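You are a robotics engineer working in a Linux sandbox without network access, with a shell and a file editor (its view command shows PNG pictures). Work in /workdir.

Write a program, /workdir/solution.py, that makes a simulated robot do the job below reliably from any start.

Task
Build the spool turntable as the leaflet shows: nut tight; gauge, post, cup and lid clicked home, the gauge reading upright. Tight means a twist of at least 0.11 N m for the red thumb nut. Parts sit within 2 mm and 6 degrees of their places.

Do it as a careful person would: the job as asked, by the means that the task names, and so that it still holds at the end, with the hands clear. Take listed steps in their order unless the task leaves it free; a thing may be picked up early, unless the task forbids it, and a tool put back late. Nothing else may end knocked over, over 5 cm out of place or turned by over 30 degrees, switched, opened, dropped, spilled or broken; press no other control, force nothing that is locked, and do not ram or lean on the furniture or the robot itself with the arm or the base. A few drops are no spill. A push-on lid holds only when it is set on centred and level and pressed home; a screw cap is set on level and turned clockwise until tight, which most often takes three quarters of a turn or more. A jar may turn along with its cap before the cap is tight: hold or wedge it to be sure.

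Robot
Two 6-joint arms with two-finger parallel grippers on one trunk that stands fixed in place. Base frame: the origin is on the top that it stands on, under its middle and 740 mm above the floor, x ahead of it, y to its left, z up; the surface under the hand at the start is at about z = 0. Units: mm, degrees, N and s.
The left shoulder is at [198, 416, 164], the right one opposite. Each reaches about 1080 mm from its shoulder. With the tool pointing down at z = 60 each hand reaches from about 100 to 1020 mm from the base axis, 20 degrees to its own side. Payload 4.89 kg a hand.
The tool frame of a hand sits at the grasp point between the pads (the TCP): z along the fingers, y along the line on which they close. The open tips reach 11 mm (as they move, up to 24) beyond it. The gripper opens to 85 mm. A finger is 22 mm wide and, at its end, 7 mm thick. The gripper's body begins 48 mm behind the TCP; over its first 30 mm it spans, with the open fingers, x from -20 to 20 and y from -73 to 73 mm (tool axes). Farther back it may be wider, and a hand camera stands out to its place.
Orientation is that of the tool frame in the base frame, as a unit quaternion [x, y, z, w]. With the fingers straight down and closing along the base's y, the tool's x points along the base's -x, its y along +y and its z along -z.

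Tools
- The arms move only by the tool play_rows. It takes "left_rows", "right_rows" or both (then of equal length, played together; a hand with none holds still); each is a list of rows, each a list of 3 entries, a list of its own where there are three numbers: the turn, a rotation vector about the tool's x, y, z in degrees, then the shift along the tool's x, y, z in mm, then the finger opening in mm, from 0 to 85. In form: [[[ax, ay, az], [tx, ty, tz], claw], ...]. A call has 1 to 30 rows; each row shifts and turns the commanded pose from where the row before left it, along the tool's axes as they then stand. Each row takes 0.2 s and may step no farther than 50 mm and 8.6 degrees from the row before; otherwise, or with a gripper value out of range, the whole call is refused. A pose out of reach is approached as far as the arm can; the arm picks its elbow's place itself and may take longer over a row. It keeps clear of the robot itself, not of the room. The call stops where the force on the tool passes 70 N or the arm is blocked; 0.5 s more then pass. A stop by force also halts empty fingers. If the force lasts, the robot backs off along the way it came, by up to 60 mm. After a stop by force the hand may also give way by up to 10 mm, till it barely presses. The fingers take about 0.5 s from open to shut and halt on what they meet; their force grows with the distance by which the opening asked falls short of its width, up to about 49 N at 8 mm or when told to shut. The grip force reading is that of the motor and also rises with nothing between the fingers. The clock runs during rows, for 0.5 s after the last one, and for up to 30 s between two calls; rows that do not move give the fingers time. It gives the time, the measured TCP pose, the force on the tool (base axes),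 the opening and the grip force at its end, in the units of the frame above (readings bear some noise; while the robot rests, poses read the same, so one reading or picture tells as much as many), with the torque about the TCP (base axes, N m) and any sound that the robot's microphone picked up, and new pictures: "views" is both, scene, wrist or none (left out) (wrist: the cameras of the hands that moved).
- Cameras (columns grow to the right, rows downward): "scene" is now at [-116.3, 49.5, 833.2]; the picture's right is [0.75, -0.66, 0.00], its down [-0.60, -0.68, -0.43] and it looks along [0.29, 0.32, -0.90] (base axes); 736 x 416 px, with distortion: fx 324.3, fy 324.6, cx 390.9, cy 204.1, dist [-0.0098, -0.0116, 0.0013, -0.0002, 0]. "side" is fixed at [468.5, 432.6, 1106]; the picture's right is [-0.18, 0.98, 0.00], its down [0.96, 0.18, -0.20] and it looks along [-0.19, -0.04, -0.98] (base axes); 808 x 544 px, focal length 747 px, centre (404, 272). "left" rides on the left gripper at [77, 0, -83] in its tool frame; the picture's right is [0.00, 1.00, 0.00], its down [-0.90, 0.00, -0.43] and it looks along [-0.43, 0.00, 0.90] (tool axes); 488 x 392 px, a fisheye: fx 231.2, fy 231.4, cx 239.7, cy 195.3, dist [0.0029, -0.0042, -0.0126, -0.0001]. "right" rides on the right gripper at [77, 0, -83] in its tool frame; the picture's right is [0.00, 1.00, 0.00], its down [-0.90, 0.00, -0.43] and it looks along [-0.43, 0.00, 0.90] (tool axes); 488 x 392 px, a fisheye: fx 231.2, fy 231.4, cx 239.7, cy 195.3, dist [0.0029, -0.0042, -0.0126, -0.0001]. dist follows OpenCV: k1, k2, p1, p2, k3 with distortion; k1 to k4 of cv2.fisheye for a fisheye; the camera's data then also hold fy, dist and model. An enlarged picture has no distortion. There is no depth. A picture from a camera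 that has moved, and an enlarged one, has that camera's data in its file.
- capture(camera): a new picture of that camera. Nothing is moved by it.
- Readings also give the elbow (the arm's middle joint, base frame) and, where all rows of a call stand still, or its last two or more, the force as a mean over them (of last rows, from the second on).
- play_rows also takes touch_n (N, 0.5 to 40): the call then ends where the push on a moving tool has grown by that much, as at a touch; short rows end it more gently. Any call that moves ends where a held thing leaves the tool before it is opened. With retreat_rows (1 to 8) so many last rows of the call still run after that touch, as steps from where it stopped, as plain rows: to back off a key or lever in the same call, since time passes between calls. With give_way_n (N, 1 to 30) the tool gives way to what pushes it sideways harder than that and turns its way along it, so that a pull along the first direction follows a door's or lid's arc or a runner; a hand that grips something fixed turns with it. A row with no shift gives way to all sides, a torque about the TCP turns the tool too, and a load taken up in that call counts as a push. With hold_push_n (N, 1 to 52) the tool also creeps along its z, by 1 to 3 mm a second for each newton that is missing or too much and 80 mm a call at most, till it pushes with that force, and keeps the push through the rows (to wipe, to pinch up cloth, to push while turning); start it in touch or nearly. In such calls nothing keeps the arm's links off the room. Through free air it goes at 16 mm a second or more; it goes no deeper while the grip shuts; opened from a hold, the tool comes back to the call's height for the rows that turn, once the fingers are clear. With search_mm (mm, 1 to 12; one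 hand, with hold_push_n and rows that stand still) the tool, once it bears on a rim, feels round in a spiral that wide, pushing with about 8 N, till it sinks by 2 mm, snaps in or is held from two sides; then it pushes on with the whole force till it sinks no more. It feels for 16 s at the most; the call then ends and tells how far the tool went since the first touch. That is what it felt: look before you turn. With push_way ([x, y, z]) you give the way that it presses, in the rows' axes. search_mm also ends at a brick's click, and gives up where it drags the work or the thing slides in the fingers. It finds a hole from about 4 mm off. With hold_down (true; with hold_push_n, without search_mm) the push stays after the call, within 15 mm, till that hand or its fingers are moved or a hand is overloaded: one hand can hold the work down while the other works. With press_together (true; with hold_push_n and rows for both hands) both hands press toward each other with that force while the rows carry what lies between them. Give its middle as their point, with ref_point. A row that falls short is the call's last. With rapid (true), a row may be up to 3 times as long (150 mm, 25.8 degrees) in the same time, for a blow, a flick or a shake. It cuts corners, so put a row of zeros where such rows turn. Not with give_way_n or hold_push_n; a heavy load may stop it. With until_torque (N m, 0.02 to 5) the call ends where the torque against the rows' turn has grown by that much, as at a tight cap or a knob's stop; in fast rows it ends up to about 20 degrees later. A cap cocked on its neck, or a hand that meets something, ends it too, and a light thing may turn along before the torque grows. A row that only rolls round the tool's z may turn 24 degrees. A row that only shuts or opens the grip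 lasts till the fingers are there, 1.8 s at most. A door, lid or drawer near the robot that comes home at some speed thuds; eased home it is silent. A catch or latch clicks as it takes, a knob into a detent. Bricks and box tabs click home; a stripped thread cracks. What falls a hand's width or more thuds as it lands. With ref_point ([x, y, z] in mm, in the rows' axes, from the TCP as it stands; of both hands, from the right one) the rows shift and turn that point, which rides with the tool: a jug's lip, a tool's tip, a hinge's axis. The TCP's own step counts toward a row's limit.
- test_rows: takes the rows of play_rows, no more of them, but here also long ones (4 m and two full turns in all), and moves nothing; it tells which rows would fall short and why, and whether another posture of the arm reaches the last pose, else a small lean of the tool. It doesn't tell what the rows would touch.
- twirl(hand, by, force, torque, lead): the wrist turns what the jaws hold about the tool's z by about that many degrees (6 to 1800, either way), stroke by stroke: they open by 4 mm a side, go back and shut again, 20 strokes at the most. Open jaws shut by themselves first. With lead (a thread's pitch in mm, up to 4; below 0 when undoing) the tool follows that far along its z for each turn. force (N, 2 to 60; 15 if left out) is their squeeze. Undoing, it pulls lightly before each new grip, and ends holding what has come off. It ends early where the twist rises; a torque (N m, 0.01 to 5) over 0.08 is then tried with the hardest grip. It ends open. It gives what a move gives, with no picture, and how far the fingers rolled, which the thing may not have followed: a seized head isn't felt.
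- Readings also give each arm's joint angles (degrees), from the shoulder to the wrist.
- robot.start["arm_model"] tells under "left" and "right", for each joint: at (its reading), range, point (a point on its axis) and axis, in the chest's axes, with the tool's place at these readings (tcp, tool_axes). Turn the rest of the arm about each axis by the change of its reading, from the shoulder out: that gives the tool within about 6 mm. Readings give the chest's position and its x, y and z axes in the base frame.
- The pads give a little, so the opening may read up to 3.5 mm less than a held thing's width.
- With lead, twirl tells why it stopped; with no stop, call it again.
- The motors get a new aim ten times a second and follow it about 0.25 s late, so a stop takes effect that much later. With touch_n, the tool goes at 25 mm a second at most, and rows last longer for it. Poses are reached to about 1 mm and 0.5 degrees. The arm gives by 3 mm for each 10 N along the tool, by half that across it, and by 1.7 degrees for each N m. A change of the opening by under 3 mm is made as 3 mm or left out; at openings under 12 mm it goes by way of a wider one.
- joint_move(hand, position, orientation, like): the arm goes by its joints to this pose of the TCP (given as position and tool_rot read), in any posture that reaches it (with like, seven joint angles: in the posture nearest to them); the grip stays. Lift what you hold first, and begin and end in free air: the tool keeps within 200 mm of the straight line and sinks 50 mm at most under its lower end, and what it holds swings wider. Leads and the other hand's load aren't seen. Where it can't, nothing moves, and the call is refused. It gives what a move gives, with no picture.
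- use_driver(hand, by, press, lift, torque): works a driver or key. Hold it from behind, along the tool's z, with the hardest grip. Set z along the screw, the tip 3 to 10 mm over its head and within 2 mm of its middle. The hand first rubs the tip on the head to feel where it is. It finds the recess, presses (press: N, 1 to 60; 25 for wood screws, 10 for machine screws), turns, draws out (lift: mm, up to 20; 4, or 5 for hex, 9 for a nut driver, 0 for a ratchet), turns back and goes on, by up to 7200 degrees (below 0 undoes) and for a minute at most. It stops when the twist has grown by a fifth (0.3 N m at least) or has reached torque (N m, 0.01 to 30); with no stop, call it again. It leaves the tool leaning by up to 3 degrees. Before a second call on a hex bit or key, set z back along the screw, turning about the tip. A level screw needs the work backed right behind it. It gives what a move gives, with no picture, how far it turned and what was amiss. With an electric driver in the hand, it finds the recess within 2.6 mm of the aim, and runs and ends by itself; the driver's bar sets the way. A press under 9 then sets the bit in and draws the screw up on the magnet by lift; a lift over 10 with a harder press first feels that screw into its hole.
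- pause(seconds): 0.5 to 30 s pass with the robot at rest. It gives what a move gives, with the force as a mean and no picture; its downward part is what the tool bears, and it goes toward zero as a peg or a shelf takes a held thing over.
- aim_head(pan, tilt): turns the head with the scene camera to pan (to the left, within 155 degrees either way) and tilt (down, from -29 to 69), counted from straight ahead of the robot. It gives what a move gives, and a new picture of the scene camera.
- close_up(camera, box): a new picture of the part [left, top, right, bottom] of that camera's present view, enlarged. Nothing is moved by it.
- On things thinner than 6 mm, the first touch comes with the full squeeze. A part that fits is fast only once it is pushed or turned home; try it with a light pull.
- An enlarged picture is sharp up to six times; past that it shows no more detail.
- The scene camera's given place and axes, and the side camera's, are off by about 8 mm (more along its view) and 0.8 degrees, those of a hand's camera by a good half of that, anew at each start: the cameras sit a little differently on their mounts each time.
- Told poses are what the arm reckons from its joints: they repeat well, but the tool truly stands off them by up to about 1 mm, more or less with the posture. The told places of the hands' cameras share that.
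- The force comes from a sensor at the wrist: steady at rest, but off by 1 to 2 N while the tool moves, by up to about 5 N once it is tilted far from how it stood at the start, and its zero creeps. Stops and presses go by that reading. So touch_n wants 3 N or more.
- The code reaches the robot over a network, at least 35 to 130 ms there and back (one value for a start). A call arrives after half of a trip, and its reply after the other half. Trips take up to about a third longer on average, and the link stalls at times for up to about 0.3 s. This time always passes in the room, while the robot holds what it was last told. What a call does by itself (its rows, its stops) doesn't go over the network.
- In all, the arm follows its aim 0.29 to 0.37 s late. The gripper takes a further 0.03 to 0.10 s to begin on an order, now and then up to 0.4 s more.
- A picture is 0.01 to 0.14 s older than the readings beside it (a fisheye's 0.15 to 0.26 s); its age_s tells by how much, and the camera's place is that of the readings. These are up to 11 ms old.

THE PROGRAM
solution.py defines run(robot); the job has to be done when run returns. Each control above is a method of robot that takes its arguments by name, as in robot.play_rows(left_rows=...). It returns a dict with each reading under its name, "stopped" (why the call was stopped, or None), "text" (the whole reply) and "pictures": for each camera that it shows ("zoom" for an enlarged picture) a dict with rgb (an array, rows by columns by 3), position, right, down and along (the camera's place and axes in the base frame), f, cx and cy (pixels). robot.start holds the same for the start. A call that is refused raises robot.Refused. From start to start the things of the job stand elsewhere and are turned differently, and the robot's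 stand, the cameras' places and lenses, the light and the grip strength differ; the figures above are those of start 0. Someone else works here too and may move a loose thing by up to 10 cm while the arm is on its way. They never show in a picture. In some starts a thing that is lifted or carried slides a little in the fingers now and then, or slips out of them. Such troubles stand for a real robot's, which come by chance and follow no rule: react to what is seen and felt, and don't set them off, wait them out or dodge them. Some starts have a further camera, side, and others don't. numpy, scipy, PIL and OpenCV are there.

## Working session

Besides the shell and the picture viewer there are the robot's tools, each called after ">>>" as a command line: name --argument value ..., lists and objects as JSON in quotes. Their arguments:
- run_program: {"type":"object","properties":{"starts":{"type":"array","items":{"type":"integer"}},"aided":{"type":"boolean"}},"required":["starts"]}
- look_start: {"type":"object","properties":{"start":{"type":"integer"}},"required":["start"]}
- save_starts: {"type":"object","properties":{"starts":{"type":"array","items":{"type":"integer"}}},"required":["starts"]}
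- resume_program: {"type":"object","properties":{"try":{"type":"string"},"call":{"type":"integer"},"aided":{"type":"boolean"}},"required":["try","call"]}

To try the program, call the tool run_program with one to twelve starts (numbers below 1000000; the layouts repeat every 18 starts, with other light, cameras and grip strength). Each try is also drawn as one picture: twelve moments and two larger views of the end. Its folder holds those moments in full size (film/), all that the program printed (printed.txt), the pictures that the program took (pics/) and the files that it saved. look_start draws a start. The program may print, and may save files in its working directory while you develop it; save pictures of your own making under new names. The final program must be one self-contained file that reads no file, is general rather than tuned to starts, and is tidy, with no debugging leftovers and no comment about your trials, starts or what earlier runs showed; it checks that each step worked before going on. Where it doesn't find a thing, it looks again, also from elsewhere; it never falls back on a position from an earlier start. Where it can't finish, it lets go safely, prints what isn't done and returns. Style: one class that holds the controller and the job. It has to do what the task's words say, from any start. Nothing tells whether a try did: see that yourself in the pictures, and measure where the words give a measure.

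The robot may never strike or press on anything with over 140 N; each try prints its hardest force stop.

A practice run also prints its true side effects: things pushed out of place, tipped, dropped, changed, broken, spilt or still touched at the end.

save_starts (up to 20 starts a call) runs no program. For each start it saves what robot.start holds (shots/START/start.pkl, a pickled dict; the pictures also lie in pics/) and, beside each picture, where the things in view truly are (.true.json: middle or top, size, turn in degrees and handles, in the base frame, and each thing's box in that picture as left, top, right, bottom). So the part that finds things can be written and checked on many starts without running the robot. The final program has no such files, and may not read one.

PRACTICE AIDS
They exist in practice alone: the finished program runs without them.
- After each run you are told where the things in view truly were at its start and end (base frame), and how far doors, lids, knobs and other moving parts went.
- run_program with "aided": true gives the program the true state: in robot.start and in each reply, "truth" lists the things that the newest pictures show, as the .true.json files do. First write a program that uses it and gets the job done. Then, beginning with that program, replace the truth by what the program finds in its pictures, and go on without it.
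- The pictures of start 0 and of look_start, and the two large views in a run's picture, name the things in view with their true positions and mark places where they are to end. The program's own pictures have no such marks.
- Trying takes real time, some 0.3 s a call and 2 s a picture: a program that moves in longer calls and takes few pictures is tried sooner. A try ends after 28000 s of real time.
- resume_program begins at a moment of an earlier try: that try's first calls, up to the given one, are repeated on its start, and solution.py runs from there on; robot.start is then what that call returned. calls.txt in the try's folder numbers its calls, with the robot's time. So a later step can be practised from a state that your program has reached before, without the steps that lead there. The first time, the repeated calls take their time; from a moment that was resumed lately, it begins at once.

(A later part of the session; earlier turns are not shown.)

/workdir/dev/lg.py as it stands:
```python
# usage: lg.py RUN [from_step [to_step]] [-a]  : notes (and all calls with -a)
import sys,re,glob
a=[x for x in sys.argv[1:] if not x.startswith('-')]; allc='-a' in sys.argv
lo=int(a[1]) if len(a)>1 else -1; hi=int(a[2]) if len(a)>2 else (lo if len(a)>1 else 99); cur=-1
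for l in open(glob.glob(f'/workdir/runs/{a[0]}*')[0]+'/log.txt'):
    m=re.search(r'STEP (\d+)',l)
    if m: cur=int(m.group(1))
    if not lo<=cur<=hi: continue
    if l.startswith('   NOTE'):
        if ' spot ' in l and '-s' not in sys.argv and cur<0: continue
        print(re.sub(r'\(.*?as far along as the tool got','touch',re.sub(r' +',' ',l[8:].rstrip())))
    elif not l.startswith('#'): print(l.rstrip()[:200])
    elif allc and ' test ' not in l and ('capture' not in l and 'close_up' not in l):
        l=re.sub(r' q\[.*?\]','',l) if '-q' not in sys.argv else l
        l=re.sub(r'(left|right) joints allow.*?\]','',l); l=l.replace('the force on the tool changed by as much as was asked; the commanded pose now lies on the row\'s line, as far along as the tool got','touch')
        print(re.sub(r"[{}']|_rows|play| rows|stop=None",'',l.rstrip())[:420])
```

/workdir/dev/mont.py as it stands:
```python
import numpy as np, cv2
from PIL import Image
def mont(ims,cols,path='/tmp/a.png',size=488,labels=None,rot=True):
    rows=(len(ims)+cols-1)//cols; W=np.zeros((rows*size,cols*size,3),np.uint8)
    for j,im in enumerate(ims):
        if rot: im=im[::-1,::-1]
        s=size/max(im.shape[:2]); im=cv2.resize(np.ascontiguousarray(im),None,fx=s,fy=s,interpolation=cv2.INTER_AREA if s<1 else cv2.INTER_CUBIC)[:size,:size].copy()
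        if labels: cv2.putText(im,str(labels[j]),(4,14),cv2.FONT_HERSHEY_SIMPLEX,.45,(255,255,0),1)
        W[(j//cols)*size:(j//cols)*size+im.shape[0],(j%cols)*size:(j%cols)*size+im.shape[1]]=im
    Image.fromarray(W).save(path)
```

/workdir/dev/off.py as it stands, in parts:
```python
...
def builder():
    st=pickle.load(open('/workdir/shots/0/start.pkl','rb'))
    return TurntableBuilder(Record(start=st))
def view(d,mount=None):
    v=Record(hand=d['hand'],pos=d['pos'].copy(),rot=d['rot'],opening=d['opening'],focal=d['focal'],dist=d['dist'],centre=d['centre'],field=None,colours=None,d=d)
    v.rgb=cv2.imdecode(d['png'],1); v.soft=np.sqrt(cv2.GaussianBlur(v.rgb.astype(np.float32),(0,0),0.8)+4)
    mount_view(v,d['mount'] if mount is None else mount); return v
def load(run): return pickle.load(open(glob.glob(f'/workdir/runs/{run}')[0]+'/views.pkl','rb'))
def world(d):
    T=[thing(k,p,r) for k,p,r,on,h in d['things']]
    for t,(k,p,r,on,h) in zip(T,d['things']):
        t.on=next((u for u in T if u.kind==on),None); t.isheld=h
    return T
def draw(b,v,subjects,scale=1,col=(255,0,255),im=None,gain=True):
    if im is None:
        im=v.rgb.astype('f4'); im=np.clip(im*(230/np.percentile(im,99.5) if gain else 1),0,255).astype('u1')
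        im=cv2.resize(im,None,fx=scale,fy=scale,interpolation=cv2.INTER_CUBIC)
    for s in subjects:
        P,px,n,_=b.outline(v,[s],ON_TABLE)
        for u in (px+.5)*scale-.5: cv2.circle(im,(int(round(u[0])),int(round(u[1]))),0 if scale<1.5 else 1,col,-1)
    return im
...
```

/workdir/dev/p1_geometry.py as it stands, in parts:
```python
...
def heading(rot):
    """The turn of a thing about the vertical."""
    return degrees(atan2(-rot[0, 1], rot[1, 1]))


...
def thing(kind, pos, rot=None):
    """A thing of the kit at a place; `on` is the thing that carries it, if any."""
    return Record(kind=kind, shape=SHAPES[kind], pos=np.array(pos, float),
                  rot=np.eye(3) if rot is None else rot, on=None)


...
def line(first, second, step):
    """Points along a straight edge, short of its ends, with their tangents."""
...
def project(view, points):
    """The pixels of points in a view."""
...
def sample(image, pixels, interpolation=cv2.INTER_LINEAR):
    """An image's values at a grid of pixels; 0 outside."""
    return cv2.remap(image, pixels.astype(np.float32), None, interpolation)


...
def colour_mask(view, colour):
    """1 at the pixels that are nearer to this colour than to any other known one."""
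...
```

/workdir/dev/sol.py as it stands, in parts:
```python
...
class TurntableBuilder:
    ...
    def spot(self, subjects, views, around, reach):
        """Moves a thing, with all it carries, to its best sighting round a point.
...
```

```bash
cd /workdir/dev; python3 lg.py 021_start9 -1 -a -q | tail -22 | head -9; python3 lg.py 021_start9 0 -a -q | head -8;  python3 lg.py 021_start11 0 11 | grep "STEP\|support\|over\|lowered\|press\|search\|shift" | grep -v "ball" | cut -d' ' -f3- | tr '\n' ';' | sed 's/STEP/\nSTEP/g'; echo; python3 lg.py 021_start11 12 -a | tail -22
```

```text
#61 116s mount [ 0.42 -0.16 -8.52 0.17 0.28 -0.26 -3.24 -0.24 0.35 4.06 -0.02] [0.06 0.05]
#63 123.0  left: 30, claw 85.0 -> [128.5, 761.1, 284.9] F[-0.5, 0.5, 0.3] T[-0.06, -0.08, 0.0] w85.1 g0.2 q[-101.3, -23.5, 0.0, 117.4, 93.8, 89.9, -66.2] 
#64 124.8  left: 5, claw 85.0 -> [128.9, 760.0, 285.1] F[-0.1, 0.4, 0.1] T[-0.05, -0.01, 0.0] w85.1 g0.0 q[-101.4, -23.8, 0.0, 117.5, 93.7, 89.9, -71.1] 
#67 131.2  left: 27, claw 85.0 -> [135.4, 877.3, 164.8] F[-0.7, 0.1, -0.1] T[0.0, -0.13, 0.0] w85.1 g0.0 q[-97.6, -0.4, 0.0, 118.0, 117.4, 89.7, -17.0] 
#68 131s calibrate 0.93 [135.78 880.43 -7.49] 3.7
#70 135.0  left: 14, claw 85.0 -> [142.0, 899.2, 107.6] F[0.5, 0.0, 2.1] T[0.07, 0.02, -0.01] w85.1 g0.1 q[-94.0, 17.9, 0.0, 102.8, 99.2, 94.5, -12.3] stop=stopped in row 10 (left hand): the arm was blocked (hand on something outside); the commanded pose is now the measured one  | the left wrist leant on something, up to 96 N | hardest press of base, trunk or arm so far: 78 N | stops so far: 1 | stopped in row 10 (le
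Traceback (most recent call last):
  File "solution.py", line 1318, in run
    b.survey()

STEP 0 pod;support 0.44 [-0.47 -1.6 -0.28];over [ 0.17 -0.92 20.6 ];lowered None [ 0.07 -0.62 0. ] [ 0.8 -0.7 2.8];
STEP 1 pod;support 0.36 [-0.29 0.56 -0.05];over [-0.28 1. 20.1 ];lowered stopped in row 7 touch [-0.38 0.4 9.2 ] [ 0. -0.6 0. ];pressed [ 0.32 0.5 -0.2 ] [-3.8 -4. 13.2];
STEP 2 gauge;support 0.54 [0.25 0.06 0. ];over [ 0.17 0.51 16.4 ];lowered stopped in row 9 touch [-0.03 0.11 1.5 ] [0. 0.5 1.4];pressed [-0.03 0.41 1.4 ] [-0.8 -3.1 11.5];pressed hard True [-0.43 0.11 -1.6 ] [ -3.5 -15.1 46.2];
STEP 3 race;support 0.51 [-0.51 0.62 -0.45];over [ 0.87 -0.79 60.1 ];lowered stopped in row 12 touch [ 0.47 -0.09 37.3 ] [ 0.3 -0.6 0.8];pressed [ 0.47 -0.39 26.7 ] [-2.4 1.7 2.9];pressed hard False [ 0.57 -0.09 -0.2 ] [-5. -1.1 26. ];
STEP 4 cage;support 0.71 [-1. 0.29 -0.36];over [ 0.28 -0.28 57.2 ];lowered stopped in row 21 touch [ 0.08 -0.38 10.5 ] [ 0.3 -0.2 0. ];pressed [ 0.08 0.42 -0.8 ] [-3.6 -1.7 12.6];support 0.83 [-0.19 0.27 -0.11];over [ 0.4 -0.26 15.03];lowered None [ 0.3 -0.26 -1.77] [ 0.5 -0.1 -2.5];support 0.82 [ 0.03 -0.09 0.01];over [ 0.9 -0.2 14.62];lowered None [ 0.5 -0.4 -1.88] [ 0.4 -0.5 -0.7];support 0.78 [-0.08 0.32 -0.03];over [ 0.3 0.1 14.67];lowered None [ 0.5 0.4 -1.13] [ 0.1 -0.5 1. ];support 0.75 [-0.3 0.52 -0.25];over [ 0.02 1.07 14.8 ];lowered None [ 0.52 0.57 -1.7 ] [-0.2 -1.2 2.2];support 0.81 [-0.53 -0.09 -0.3 ];over [-0.2 0.07 14.73];lowered None [ 0.2 0.37 -0.47] [ 1. -0.7 -2.1];support 0.81 [ 0.29 -0.21 0.24];over [ 0. 0.67 15.2 ];lowered None [ 0. 0.87 -0.9 ] [1.2 0.4 0.7];
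STEP 11 platter;shift [24. -8. 0.] ('right', 120, 10) 3.25;shifted None [-8.1 2.2 1.1];support 0.0 [0. 0. 0.];over [ 0.27 -0.43 41.5 ];lowered stopped in row 17 touch [ 0.07 -0.33 5.9 ] [-0.3 -0.4 1. ];pressed [ 0.27 0.17 -0.2 ] [-1.4 -4.3 11.4];
#436 754s held [ 0.44 0.29 26.71]
#437 754s in hand 0.66 [-1.49 -0.02 1.64] [ 0.63 -0.37 0. ]
#439 762.1  right: 30, claw 0.0 -> [251.9, 422.8, 96.4] F[0.0, -0.6, 0.5] T[0.09, -0.02, -0.02] w21.9 g38.5 
#440 763.6  right: 4, claw 0.0 -> [251.8, 422.8, 96.3] F[0.3, -0.2, 0.7] T[0.02, 0.01, -0.03] w21.9 g38.9 
#441 765.2  right: 4, claw 0.0 -> [249.9, 424.1, 99.6] F[0.7, 0.4, 0.5] T[-0.05, 0.06, -0.01] w21.9 g38.5 
#442 765s in hand 0.67 [-2. 0.01 2.22] [ 0.75 -0.44 0. ]
#443 765s base 0.61 [0.05 0.02 0. ] [246.58 397.75 0. ] -97.09
#444 765s support 0.62 [-0.32 0.32 -0. ]
#446 768.2  right: 7, claw 0.0 -> [249.9, 424.1, 99.6] F[0.5, 0.0, 0.4] T[0.0, 0.06, -0.03] w21.9 g38.5 
#446 768s over [ 0.07 0.71 22.5 ]
#447 770.4  right: 12, claw 0.0, touch_n: 5 -> [249.8, 424.0, 87.3] F[-0.1, 0.0, 0.3] T[-0.01, -0.04, 0.0] w21.9 g39.0 stop=stopped in row 8 (right hand): touch  | stopped in row 8 (right hand): touch
#447 770s lowered stopped in row 8 touch [-0.03 0.61 10.2 ] [-0.1 0. 0.3]
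#448 790.7 twirl hand: right, by: 1800, force: 30, torque: 0.18, lead: 1.0 -> [250.0, 423.6, 83.7] F[0.1, 0.4, 1.1] T[-0.05, -0.05, -0.01] w5.3 g37.3 stop=the grip shut on nothing fingers rolled: 150.0 | strokes: 2 | stopped: the grip shut on nothing
#448 791s twirl [0.17 0.21 6.6 ]
#449 832.7 twirl hand: right, by: 1800, force: 30, torque: 0.18, lead: 1.0 -> [250.4, 423.3, 82.5] F[0.0, 0.1, 0.5] T[0.0, -0.04, -0.01] w12.8 g0.0 stop=it turns too hard, or the strokes slip, at about 0.11 N m fingers rolled: 204.0 | strokes: 5 | stopped: it turns too hard, or the strokes slip, at about 0.11 N m
#449 833s twirl [ 0.57 -0.09 5.4 ]
#450 860.6 twirl hand: right, by: 1800, force: 30, torque: 0.18, lead: 1.0 -> [250.2, 423.4, 81.7] F[-0.4, 0.3, 0.7] T[-0.03, -0.07, -0.01] w12.8 g0.0 stop=it turns too hard, or the strokes slip, at about 0.12 N m fingers rolled: 127.0 | strokes: 4 | stopped: it turns too hard, or the strokes slip, at about 0.12 N m
#450 861s twirl [0.37 0.01 4.6 ]
#451 862.2  right: 3, claw 29.0 -> [250.2, 423.4, 81.7] F[-0.1, 0.3, 0.5] T[-0.04, -0.02, -0.01] w28.7 g0.0 
#452 864.0  right: 5, claw 29.0 -> [250.0, 423.5, 105.3] F[0.0, 0.7, 0.1] T[-0.09, -0.02, -0.02] w28.7 g0.0 
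#453 864s base 0.55 [ 0.24 -0.23 0. ] [246.65 397.93 0. ] -97.51
#454 864s placed 0.1 [-0.09 0.67 -2.42]
```

```bash
cd /workdir/dev && python3 - <<'E'
from off import *
b=builder(); ims=[]
def show(v,L):
    im=draw(b,v,[],2)
    for p,q,c in L:
        for u in (project(v,line(p,q,15)[0])+.5)*2-.5:
            if np.abs(u).max()<3000: cv2.circle(im,(int(u[0]),int(u[1])),1,c,-1)
    return im
L=[((-900,y,-740),(800,y,-740),c) for y,c in ((1000,(255,0,0)),(1100,(0,255,255)),(1200,(255,0,255)))]+[((-400,1000,0),(800,1000,0),(0,0,255)),((700,0,0),(700,1000,0),(255,255,0))]
for r,i in (('021_start9',9),('018_start3',19),('021_start11',9)): ims.append(show(view(load(r)[i]),L))
from PIL import Image
ims.append(np.array(Image.open(sorted(glob.glob('/workdir/runs/021_start9/film/*'))[-1]).convert('RGB')))
mont(ims,2,size=700,rot=False)
E
```

```text
(no output)
```

View /tmp/a.png

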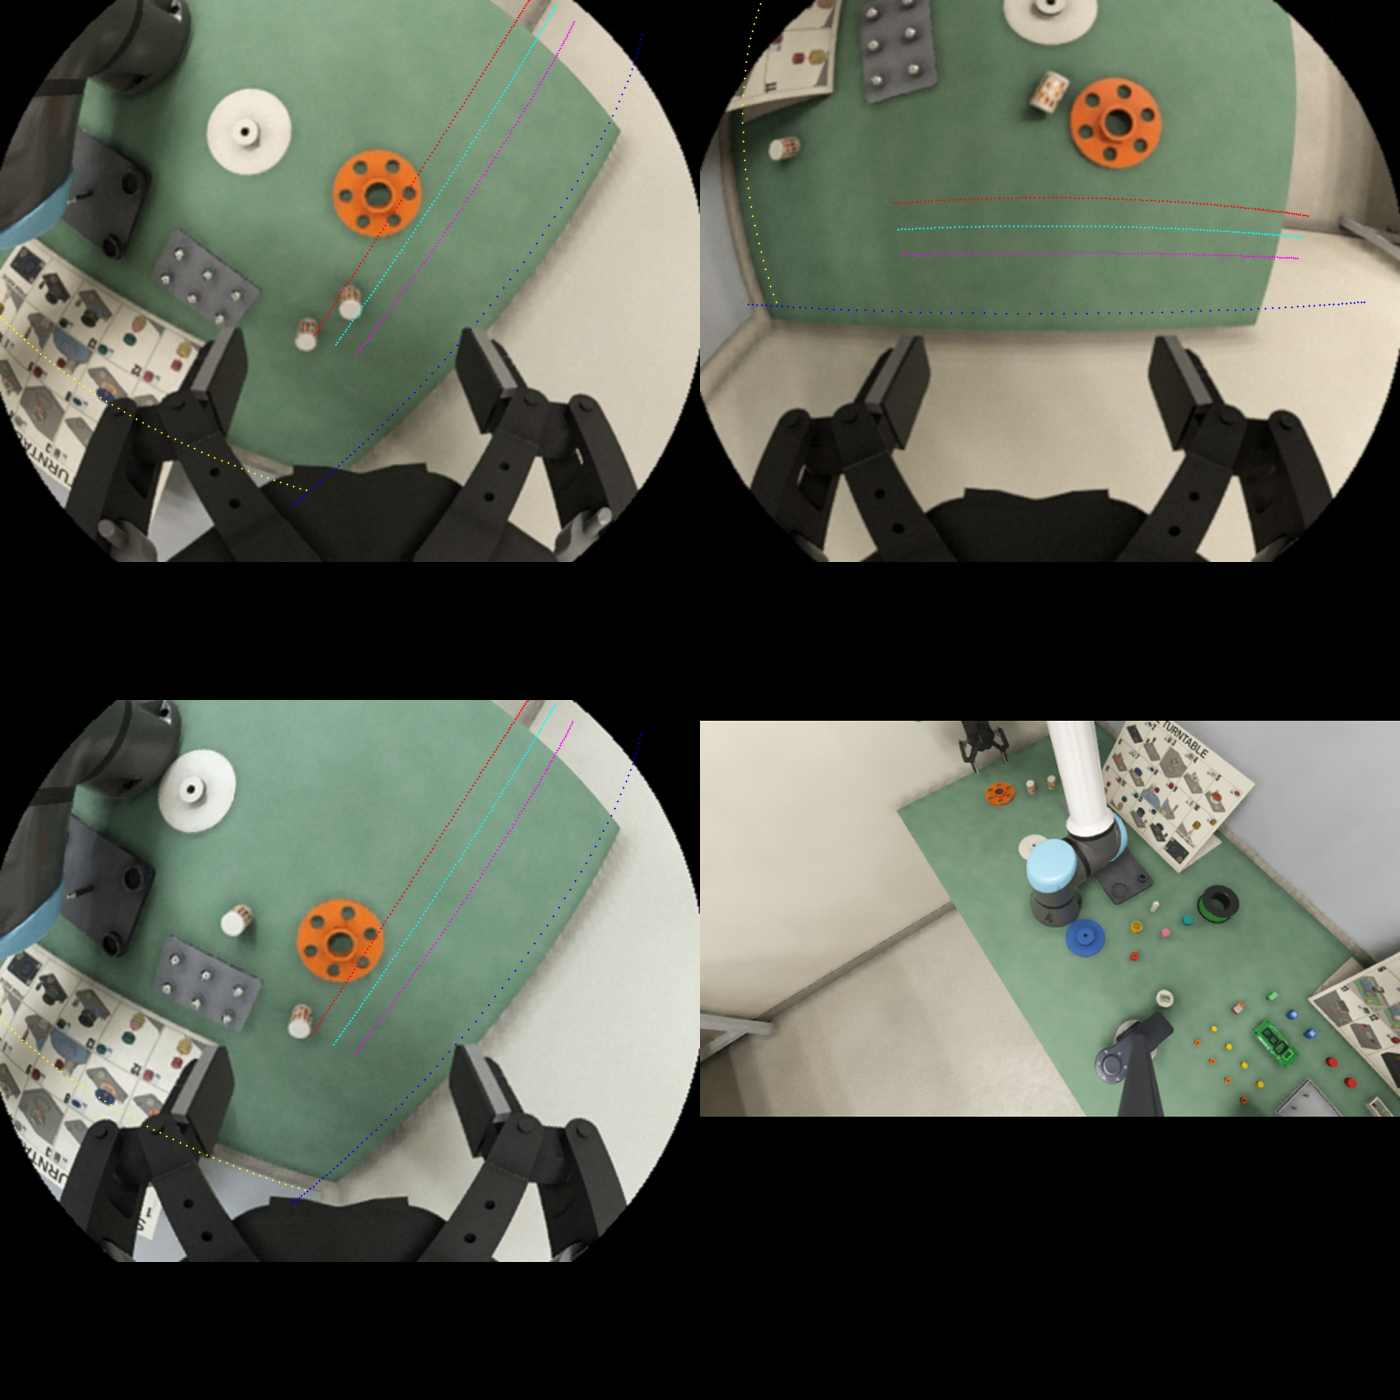

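```bash
cd /workdir/dev && python3 - <<'E'
from off import *
for s in list(range(18))+[21,29]:
    st=pickle.load(open(f'/workdir/shots/{s}/start.pkl','rb')); p=st['pictures']['left']
    v=Record(eye=np.array(p['position']),axes=np.array([p[k] for k in ('right','down','along')]).T,focal=np.array([p['f'],p['fy']]),centre=np.array([p['cx'],p['cy']]),dist=p['dist'],rgb=p['rgb'],colours=None)
    v.soft=np.sqrt(cv2.GaussianBlur(v.rgb.astype(np.float32),(0,0),0.8)+4); m=colour_mask(v,'mat')
    t=np.arange(0,400,2.); 
    a=sample(m,project(v,np.c_[0*t+100,900+t,0*t])[None])[0]; c=sample(m,project(v,np.c_[100-t,0*t+900,0*t])[None])[0]
    p=st['pictures']['scene']; 
    v=Record(eye=np.array(p['position']),axes=np.array([p[k] for k in ('right','down','along')]).T,focal=np.array([p['f'],p['fy']]),centre=np.array([p['cx'],p['cy']]),dist=None,rgb=p['rgb'],colours=None)
    v.soft=np.sqrt(cv2.GaussianBlur(v.rgb.astype(np.float32),(0,0),0.8)+4); m=colour_mask(v,'mat')
    X=[]
    for y in (100,150,200,850,900):
        d=sample(m,project(v,np.c_[500+t,0*t+y,0*t])[None])[0]; X.append(int(500+t[d>.5].max()) if (d>.5).any() else 0)
    print(s,st['left_position'],'y',900+t[np.argmax(a<.5)],'x0',100-t[np.argmax(c<.5)],X)
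E
```

```text
0 [207.7, 918.7, 253.4] y 1028.0 x0 -14.0 [724, 720, 728, 722, 0]
1 [208.5, 911.3, 325.1] y 1026.0 x0 -44.0 [620, 622, 624, 0, 0]
2 [207.9, 921.2, 274.5] y 1034.0 x0 -24.0 [636, 638, 638, 0, 0]
3 [208.4, 911.7, 337.9] y 1030.0 x0 -50.0 [746, 742, 744, 736, 0]
4 [207.8, 919.6, 239.3] y 1034.0 x0 -8.0 [646, 646, 646, 0, 0]
5 [207.3, 922.0, 264.8] y 1032.0 x0 -18.0 [688, 672, 726, 724, 720]
6 [390.4, 544.8, 335.2] y 1018.0 x0 42.0 [738, 738, 740, 740, 742]
7 [208.0, 913.4, 314.5] y 1026.0 x0 -40.0 [636, 634, 638, 0, 0]
8 [207.6, 922.6, 295.5] y 1032.0 x0 -32.0 [762, 768, 772, 754, 768]
9 [207.8, 920.2, 337.9] y 1034.0 x0 -52.0 [644, 644, 646, 0, 524]
10 [207.4, 921.0, 278.9] y 1028.0 x0 -28.0 [726, 728, 728, 728, 0]
11 [207.9, 915.6, 289.3] y 1026.0 x0 -30.0 [610, 612, 612, 0, 0]
12 [206.6, 924.6, 290.7] y 1034.0 x0 -34.0 [636, 638, 638, 0, 0]
13 [415.1, 472.2, 331.7] y 900.0 x0 100.0 [742, 734, 742, 746, 748]
14 [208.0, 915.8, 251.7] y 1034.0 x0 -16.0 [630, 632, 634, 0, 0]
15 [348.8, 491.7, 253.9] y 900.0 x0 100.0 [754, 756, 758, 838, 890]
16 [207.8, 915.9, 311.5] y 1028.0 x0 -40.0 [612, 612, 612, 0, 0]
17 [207.5, 912.1, 311.3] y 1036.0 x0 -38.0 [716, 716, 720, 728, 0]
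21 [208.0, 919.1, 273.0] y 1028.0 x0 -22.0 [746, 748, 748, 740, 744]
29 [207.5, 921.1, 318.5] y 1028.0 x0 -46.0 [624, 626, 628, 0, 0]
```

```bash
cd /workdir/dev && python3 - <<'E'
from off import *
b=builder()
for r,e in (('016_start3',745),('016_start4',646),('016_start10',728),('016_start11',612),('016_start16',612),('016_start17',718),('020_start7',636),('021_start9',645)):
    D=load(r); V=[view(d) for d in D if d['dist'] is not None][:6]; L=thing('leaflet',np.zeros(3)); b.things=[]
    b.spot([L],V,(560,450),260); print(r,L.pos.round(),round(heading(L.rot),1),e-L.pos[0].round())
E
```

```text
016_start3 [567. 483. 131.] -1.9 178.0
016_start4 [481. 426. 131.] -1.9 165.0
016_start10 [575. 456. 131.] 3.0 153.0
016_start11 [457. 667. 131.] 2.6 155.0
016_start16 [482. 400. 131.] -0.9 130.0
016_start17 [573. 484. 131.] 2.4 145.0
020_start7 [497. 460. 131.] -0.1 139.0
021_start9 [478. 493. 131.] 0.7 167.0
```

```bash
cd /workdir/dev && python3 lg.py 021_start11 13 15 | cut -d' ' -f3- | grep -v "^base\|plan" | tr '\n' ';' | sed 's/STEP/\nSTEP/g' | cut -c1-700; grep "spot leaflet" ../runs/02[01]_start11/log.txt | cut -c1-120; cat > sv.py <<'E'
# usage: sv.py RUN t0 t1 [cols size]: zoom views between two times (with the next view's model)
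from off import *
D=load(sys.argv[1]+'*'); T=eval(sys.argv[2]); b=builder(); ims=[]; lab=[]
a=[x for x in sys.argv[3:] if not x.startswith('-')]
for i,d in enumerate(D):
    if any(t0<=d['t']<=t1 for t0,t1 in T) and (d['dist'] is None or '-f' in sys.argv):
        v=view(d); b.things=world(D[min(i+1,len(D)-1)] if i+1<len(D) and D[i+1]['t']==d['t'] else d)
        ims.append(draw(b,v,[] if '-r' in sys.argv else [t for t in b.things if t.kind not in('leaflet','column','mast')],1)); lab.append(f"{i} t{d['t']:.0f}")
mont(ims,int(a[0]) if a else 4,size=int(a[1]) if len(a)>1 else 360,labels=lab,rot=False); print(lab)
E
grep -n "support\|STEP" ../runs/021_start11/log.txt | tail -9 | cut -c1-60; python3 sv.py 021_start11 "[(715,735),(753,766),(878,893),(900,930)]" 4 350 -r
```

```text
STEP 13 post;sight post 0.83 [-0.19 0.4 0. ] -0.0;grip post 15.6 [0.2 0.2 0.5] [0.3 0.28 0.31];sight post 0.57 [-0.17 0.04 0. ] -0.0;held [ 0.62 0.17 45.71];in hand 0.6 [-1.23 0.02 0.41] [ 0.92 -0.53 -0. ];in hand 0.56 [-1.16 0.03 0.37] [ 0.87 -0.51 -0. ];support 0.62 [-1.9 -0.27 -0. ];over [ 0.33 0.36 27.1 ];lowered stopped in row 14 touch [0.23 0.36 1.3 ] [0.7 0. 1.4];pressed hard True [ 0.93 1.56 -5.5 ] [ -4.9 -12.9 47.7];placed 0.76 [1.88 1.23 0.17];
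STEP 14 cup;sight cup 0.74 [-0.84 0.68 0. ] -0.0;grip cup 29.9 [0. 0.9 0.9] [0.47 0.26 0.01];sight cup 0.51 [-0.25 -0.47 0. ] -0.0;held [ 0.95 0.24 27.72];in hand 0.6 [-1.48 -0.04 1.23] [ 1. -0.58 -0. ];in hand 0.58 [-1.69 -0.03 1.32] [ 1.21 -0.69 -0. ];support 0.49 [-1.64 -1.61 0.01];over [ 0.45 0.41 18.1 ];lowered stopped in row 9 touch [ 0.15 -0.09 1.5 ] [0. 0.5 2.1];pressed [0.15 0.41 1.4 ] [ 0.5 0.2 11.1];pressed hard True [ 1.25 2.71 -26. ] [-0.5 1. 29.7];placed 0.65 [ 0.41 0.96 -0.77];
STEP 15 felt;sight felt 0.76 [-0.15 1.19 0. ] -0.0;grip felt 15.6 [-0.6 -0.6 2.9] [ 0.06 -0.14 0.71];recent call last):;File "solution.py", line 1319, in run;  b.build();  ~~~~~~~^^;File "solution.py", line 1253, in build;  self.pick(step, self.loose(step.kind));  ~~~~~~~~~^^^^^^^^^^^^^^^^^^^^^^^^^^^^^;File "solution.py", line 1152, in pick;  self.grasp(hand, part, *grip_pose(part, *choice));  ~~~~~~~~~~^^^^^^^^^^^^^^^^^^^^^^^^^^^^^^^^^^^^^^^;File "solution.py", line 1104, in grasp;  raise RuntimeError(f"the fingers did not close on the {part.kind}");fingers did not close on the felt;
../runs/020_start11/log.txt:   NOTE #11 18s spot leaflet 0.63 [459.74 670.09 131.12]
../runs/020_start11/log.txt:   NOTE #42 68s spot leaflet 0.74 [455.61 501.1  131.12]
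../runs/020_start11/log.txt:   NOTE #61 96s spot leaflet 0.74 [455.61 501.1  131.12]
../runs/021_start11/log.txt:   NOTE #13 27s spot leaflet 0.6 [705.46 178.   131.12]
../runs/021_start11/log.txt:   NOTE #50 98s spot leaflet 0.51 [458.52 702.56 131.12]
../runs/021_start11/log.txt:   NOTE #69 128s spot leaflet 0.51 [458.52 702.56 131.12]
565:   NOTE #366 624s STEP 11 platter
632:   NOTE #417 722s support 0.0 [0. 0. 0.]
647:   NOTE #426 737s STEP 12 nut
674:   NOTE #444 765s support 0.62 [-0.32  0.32 -0.  ]
692:   NOTE #454 864s STEP 13 post
715:   NOTE #468 883s support 0.62 [-1.9  -0.27 -0.  ]
730:   NOTE #477 899s STEP 14 cup
754:   NOTE #492 921s support 0.49 [-1.64 -1.61  0.01]
771:   NOTE #502 939s STEP 15 felt
['118 t722', '120 t722', '124 t754', '125 t754', '126 t765', '128 t765', '134 t883', '136 t883', '139 t904', '140 t912', '141 t912', '142 t921', '144 t921']
```

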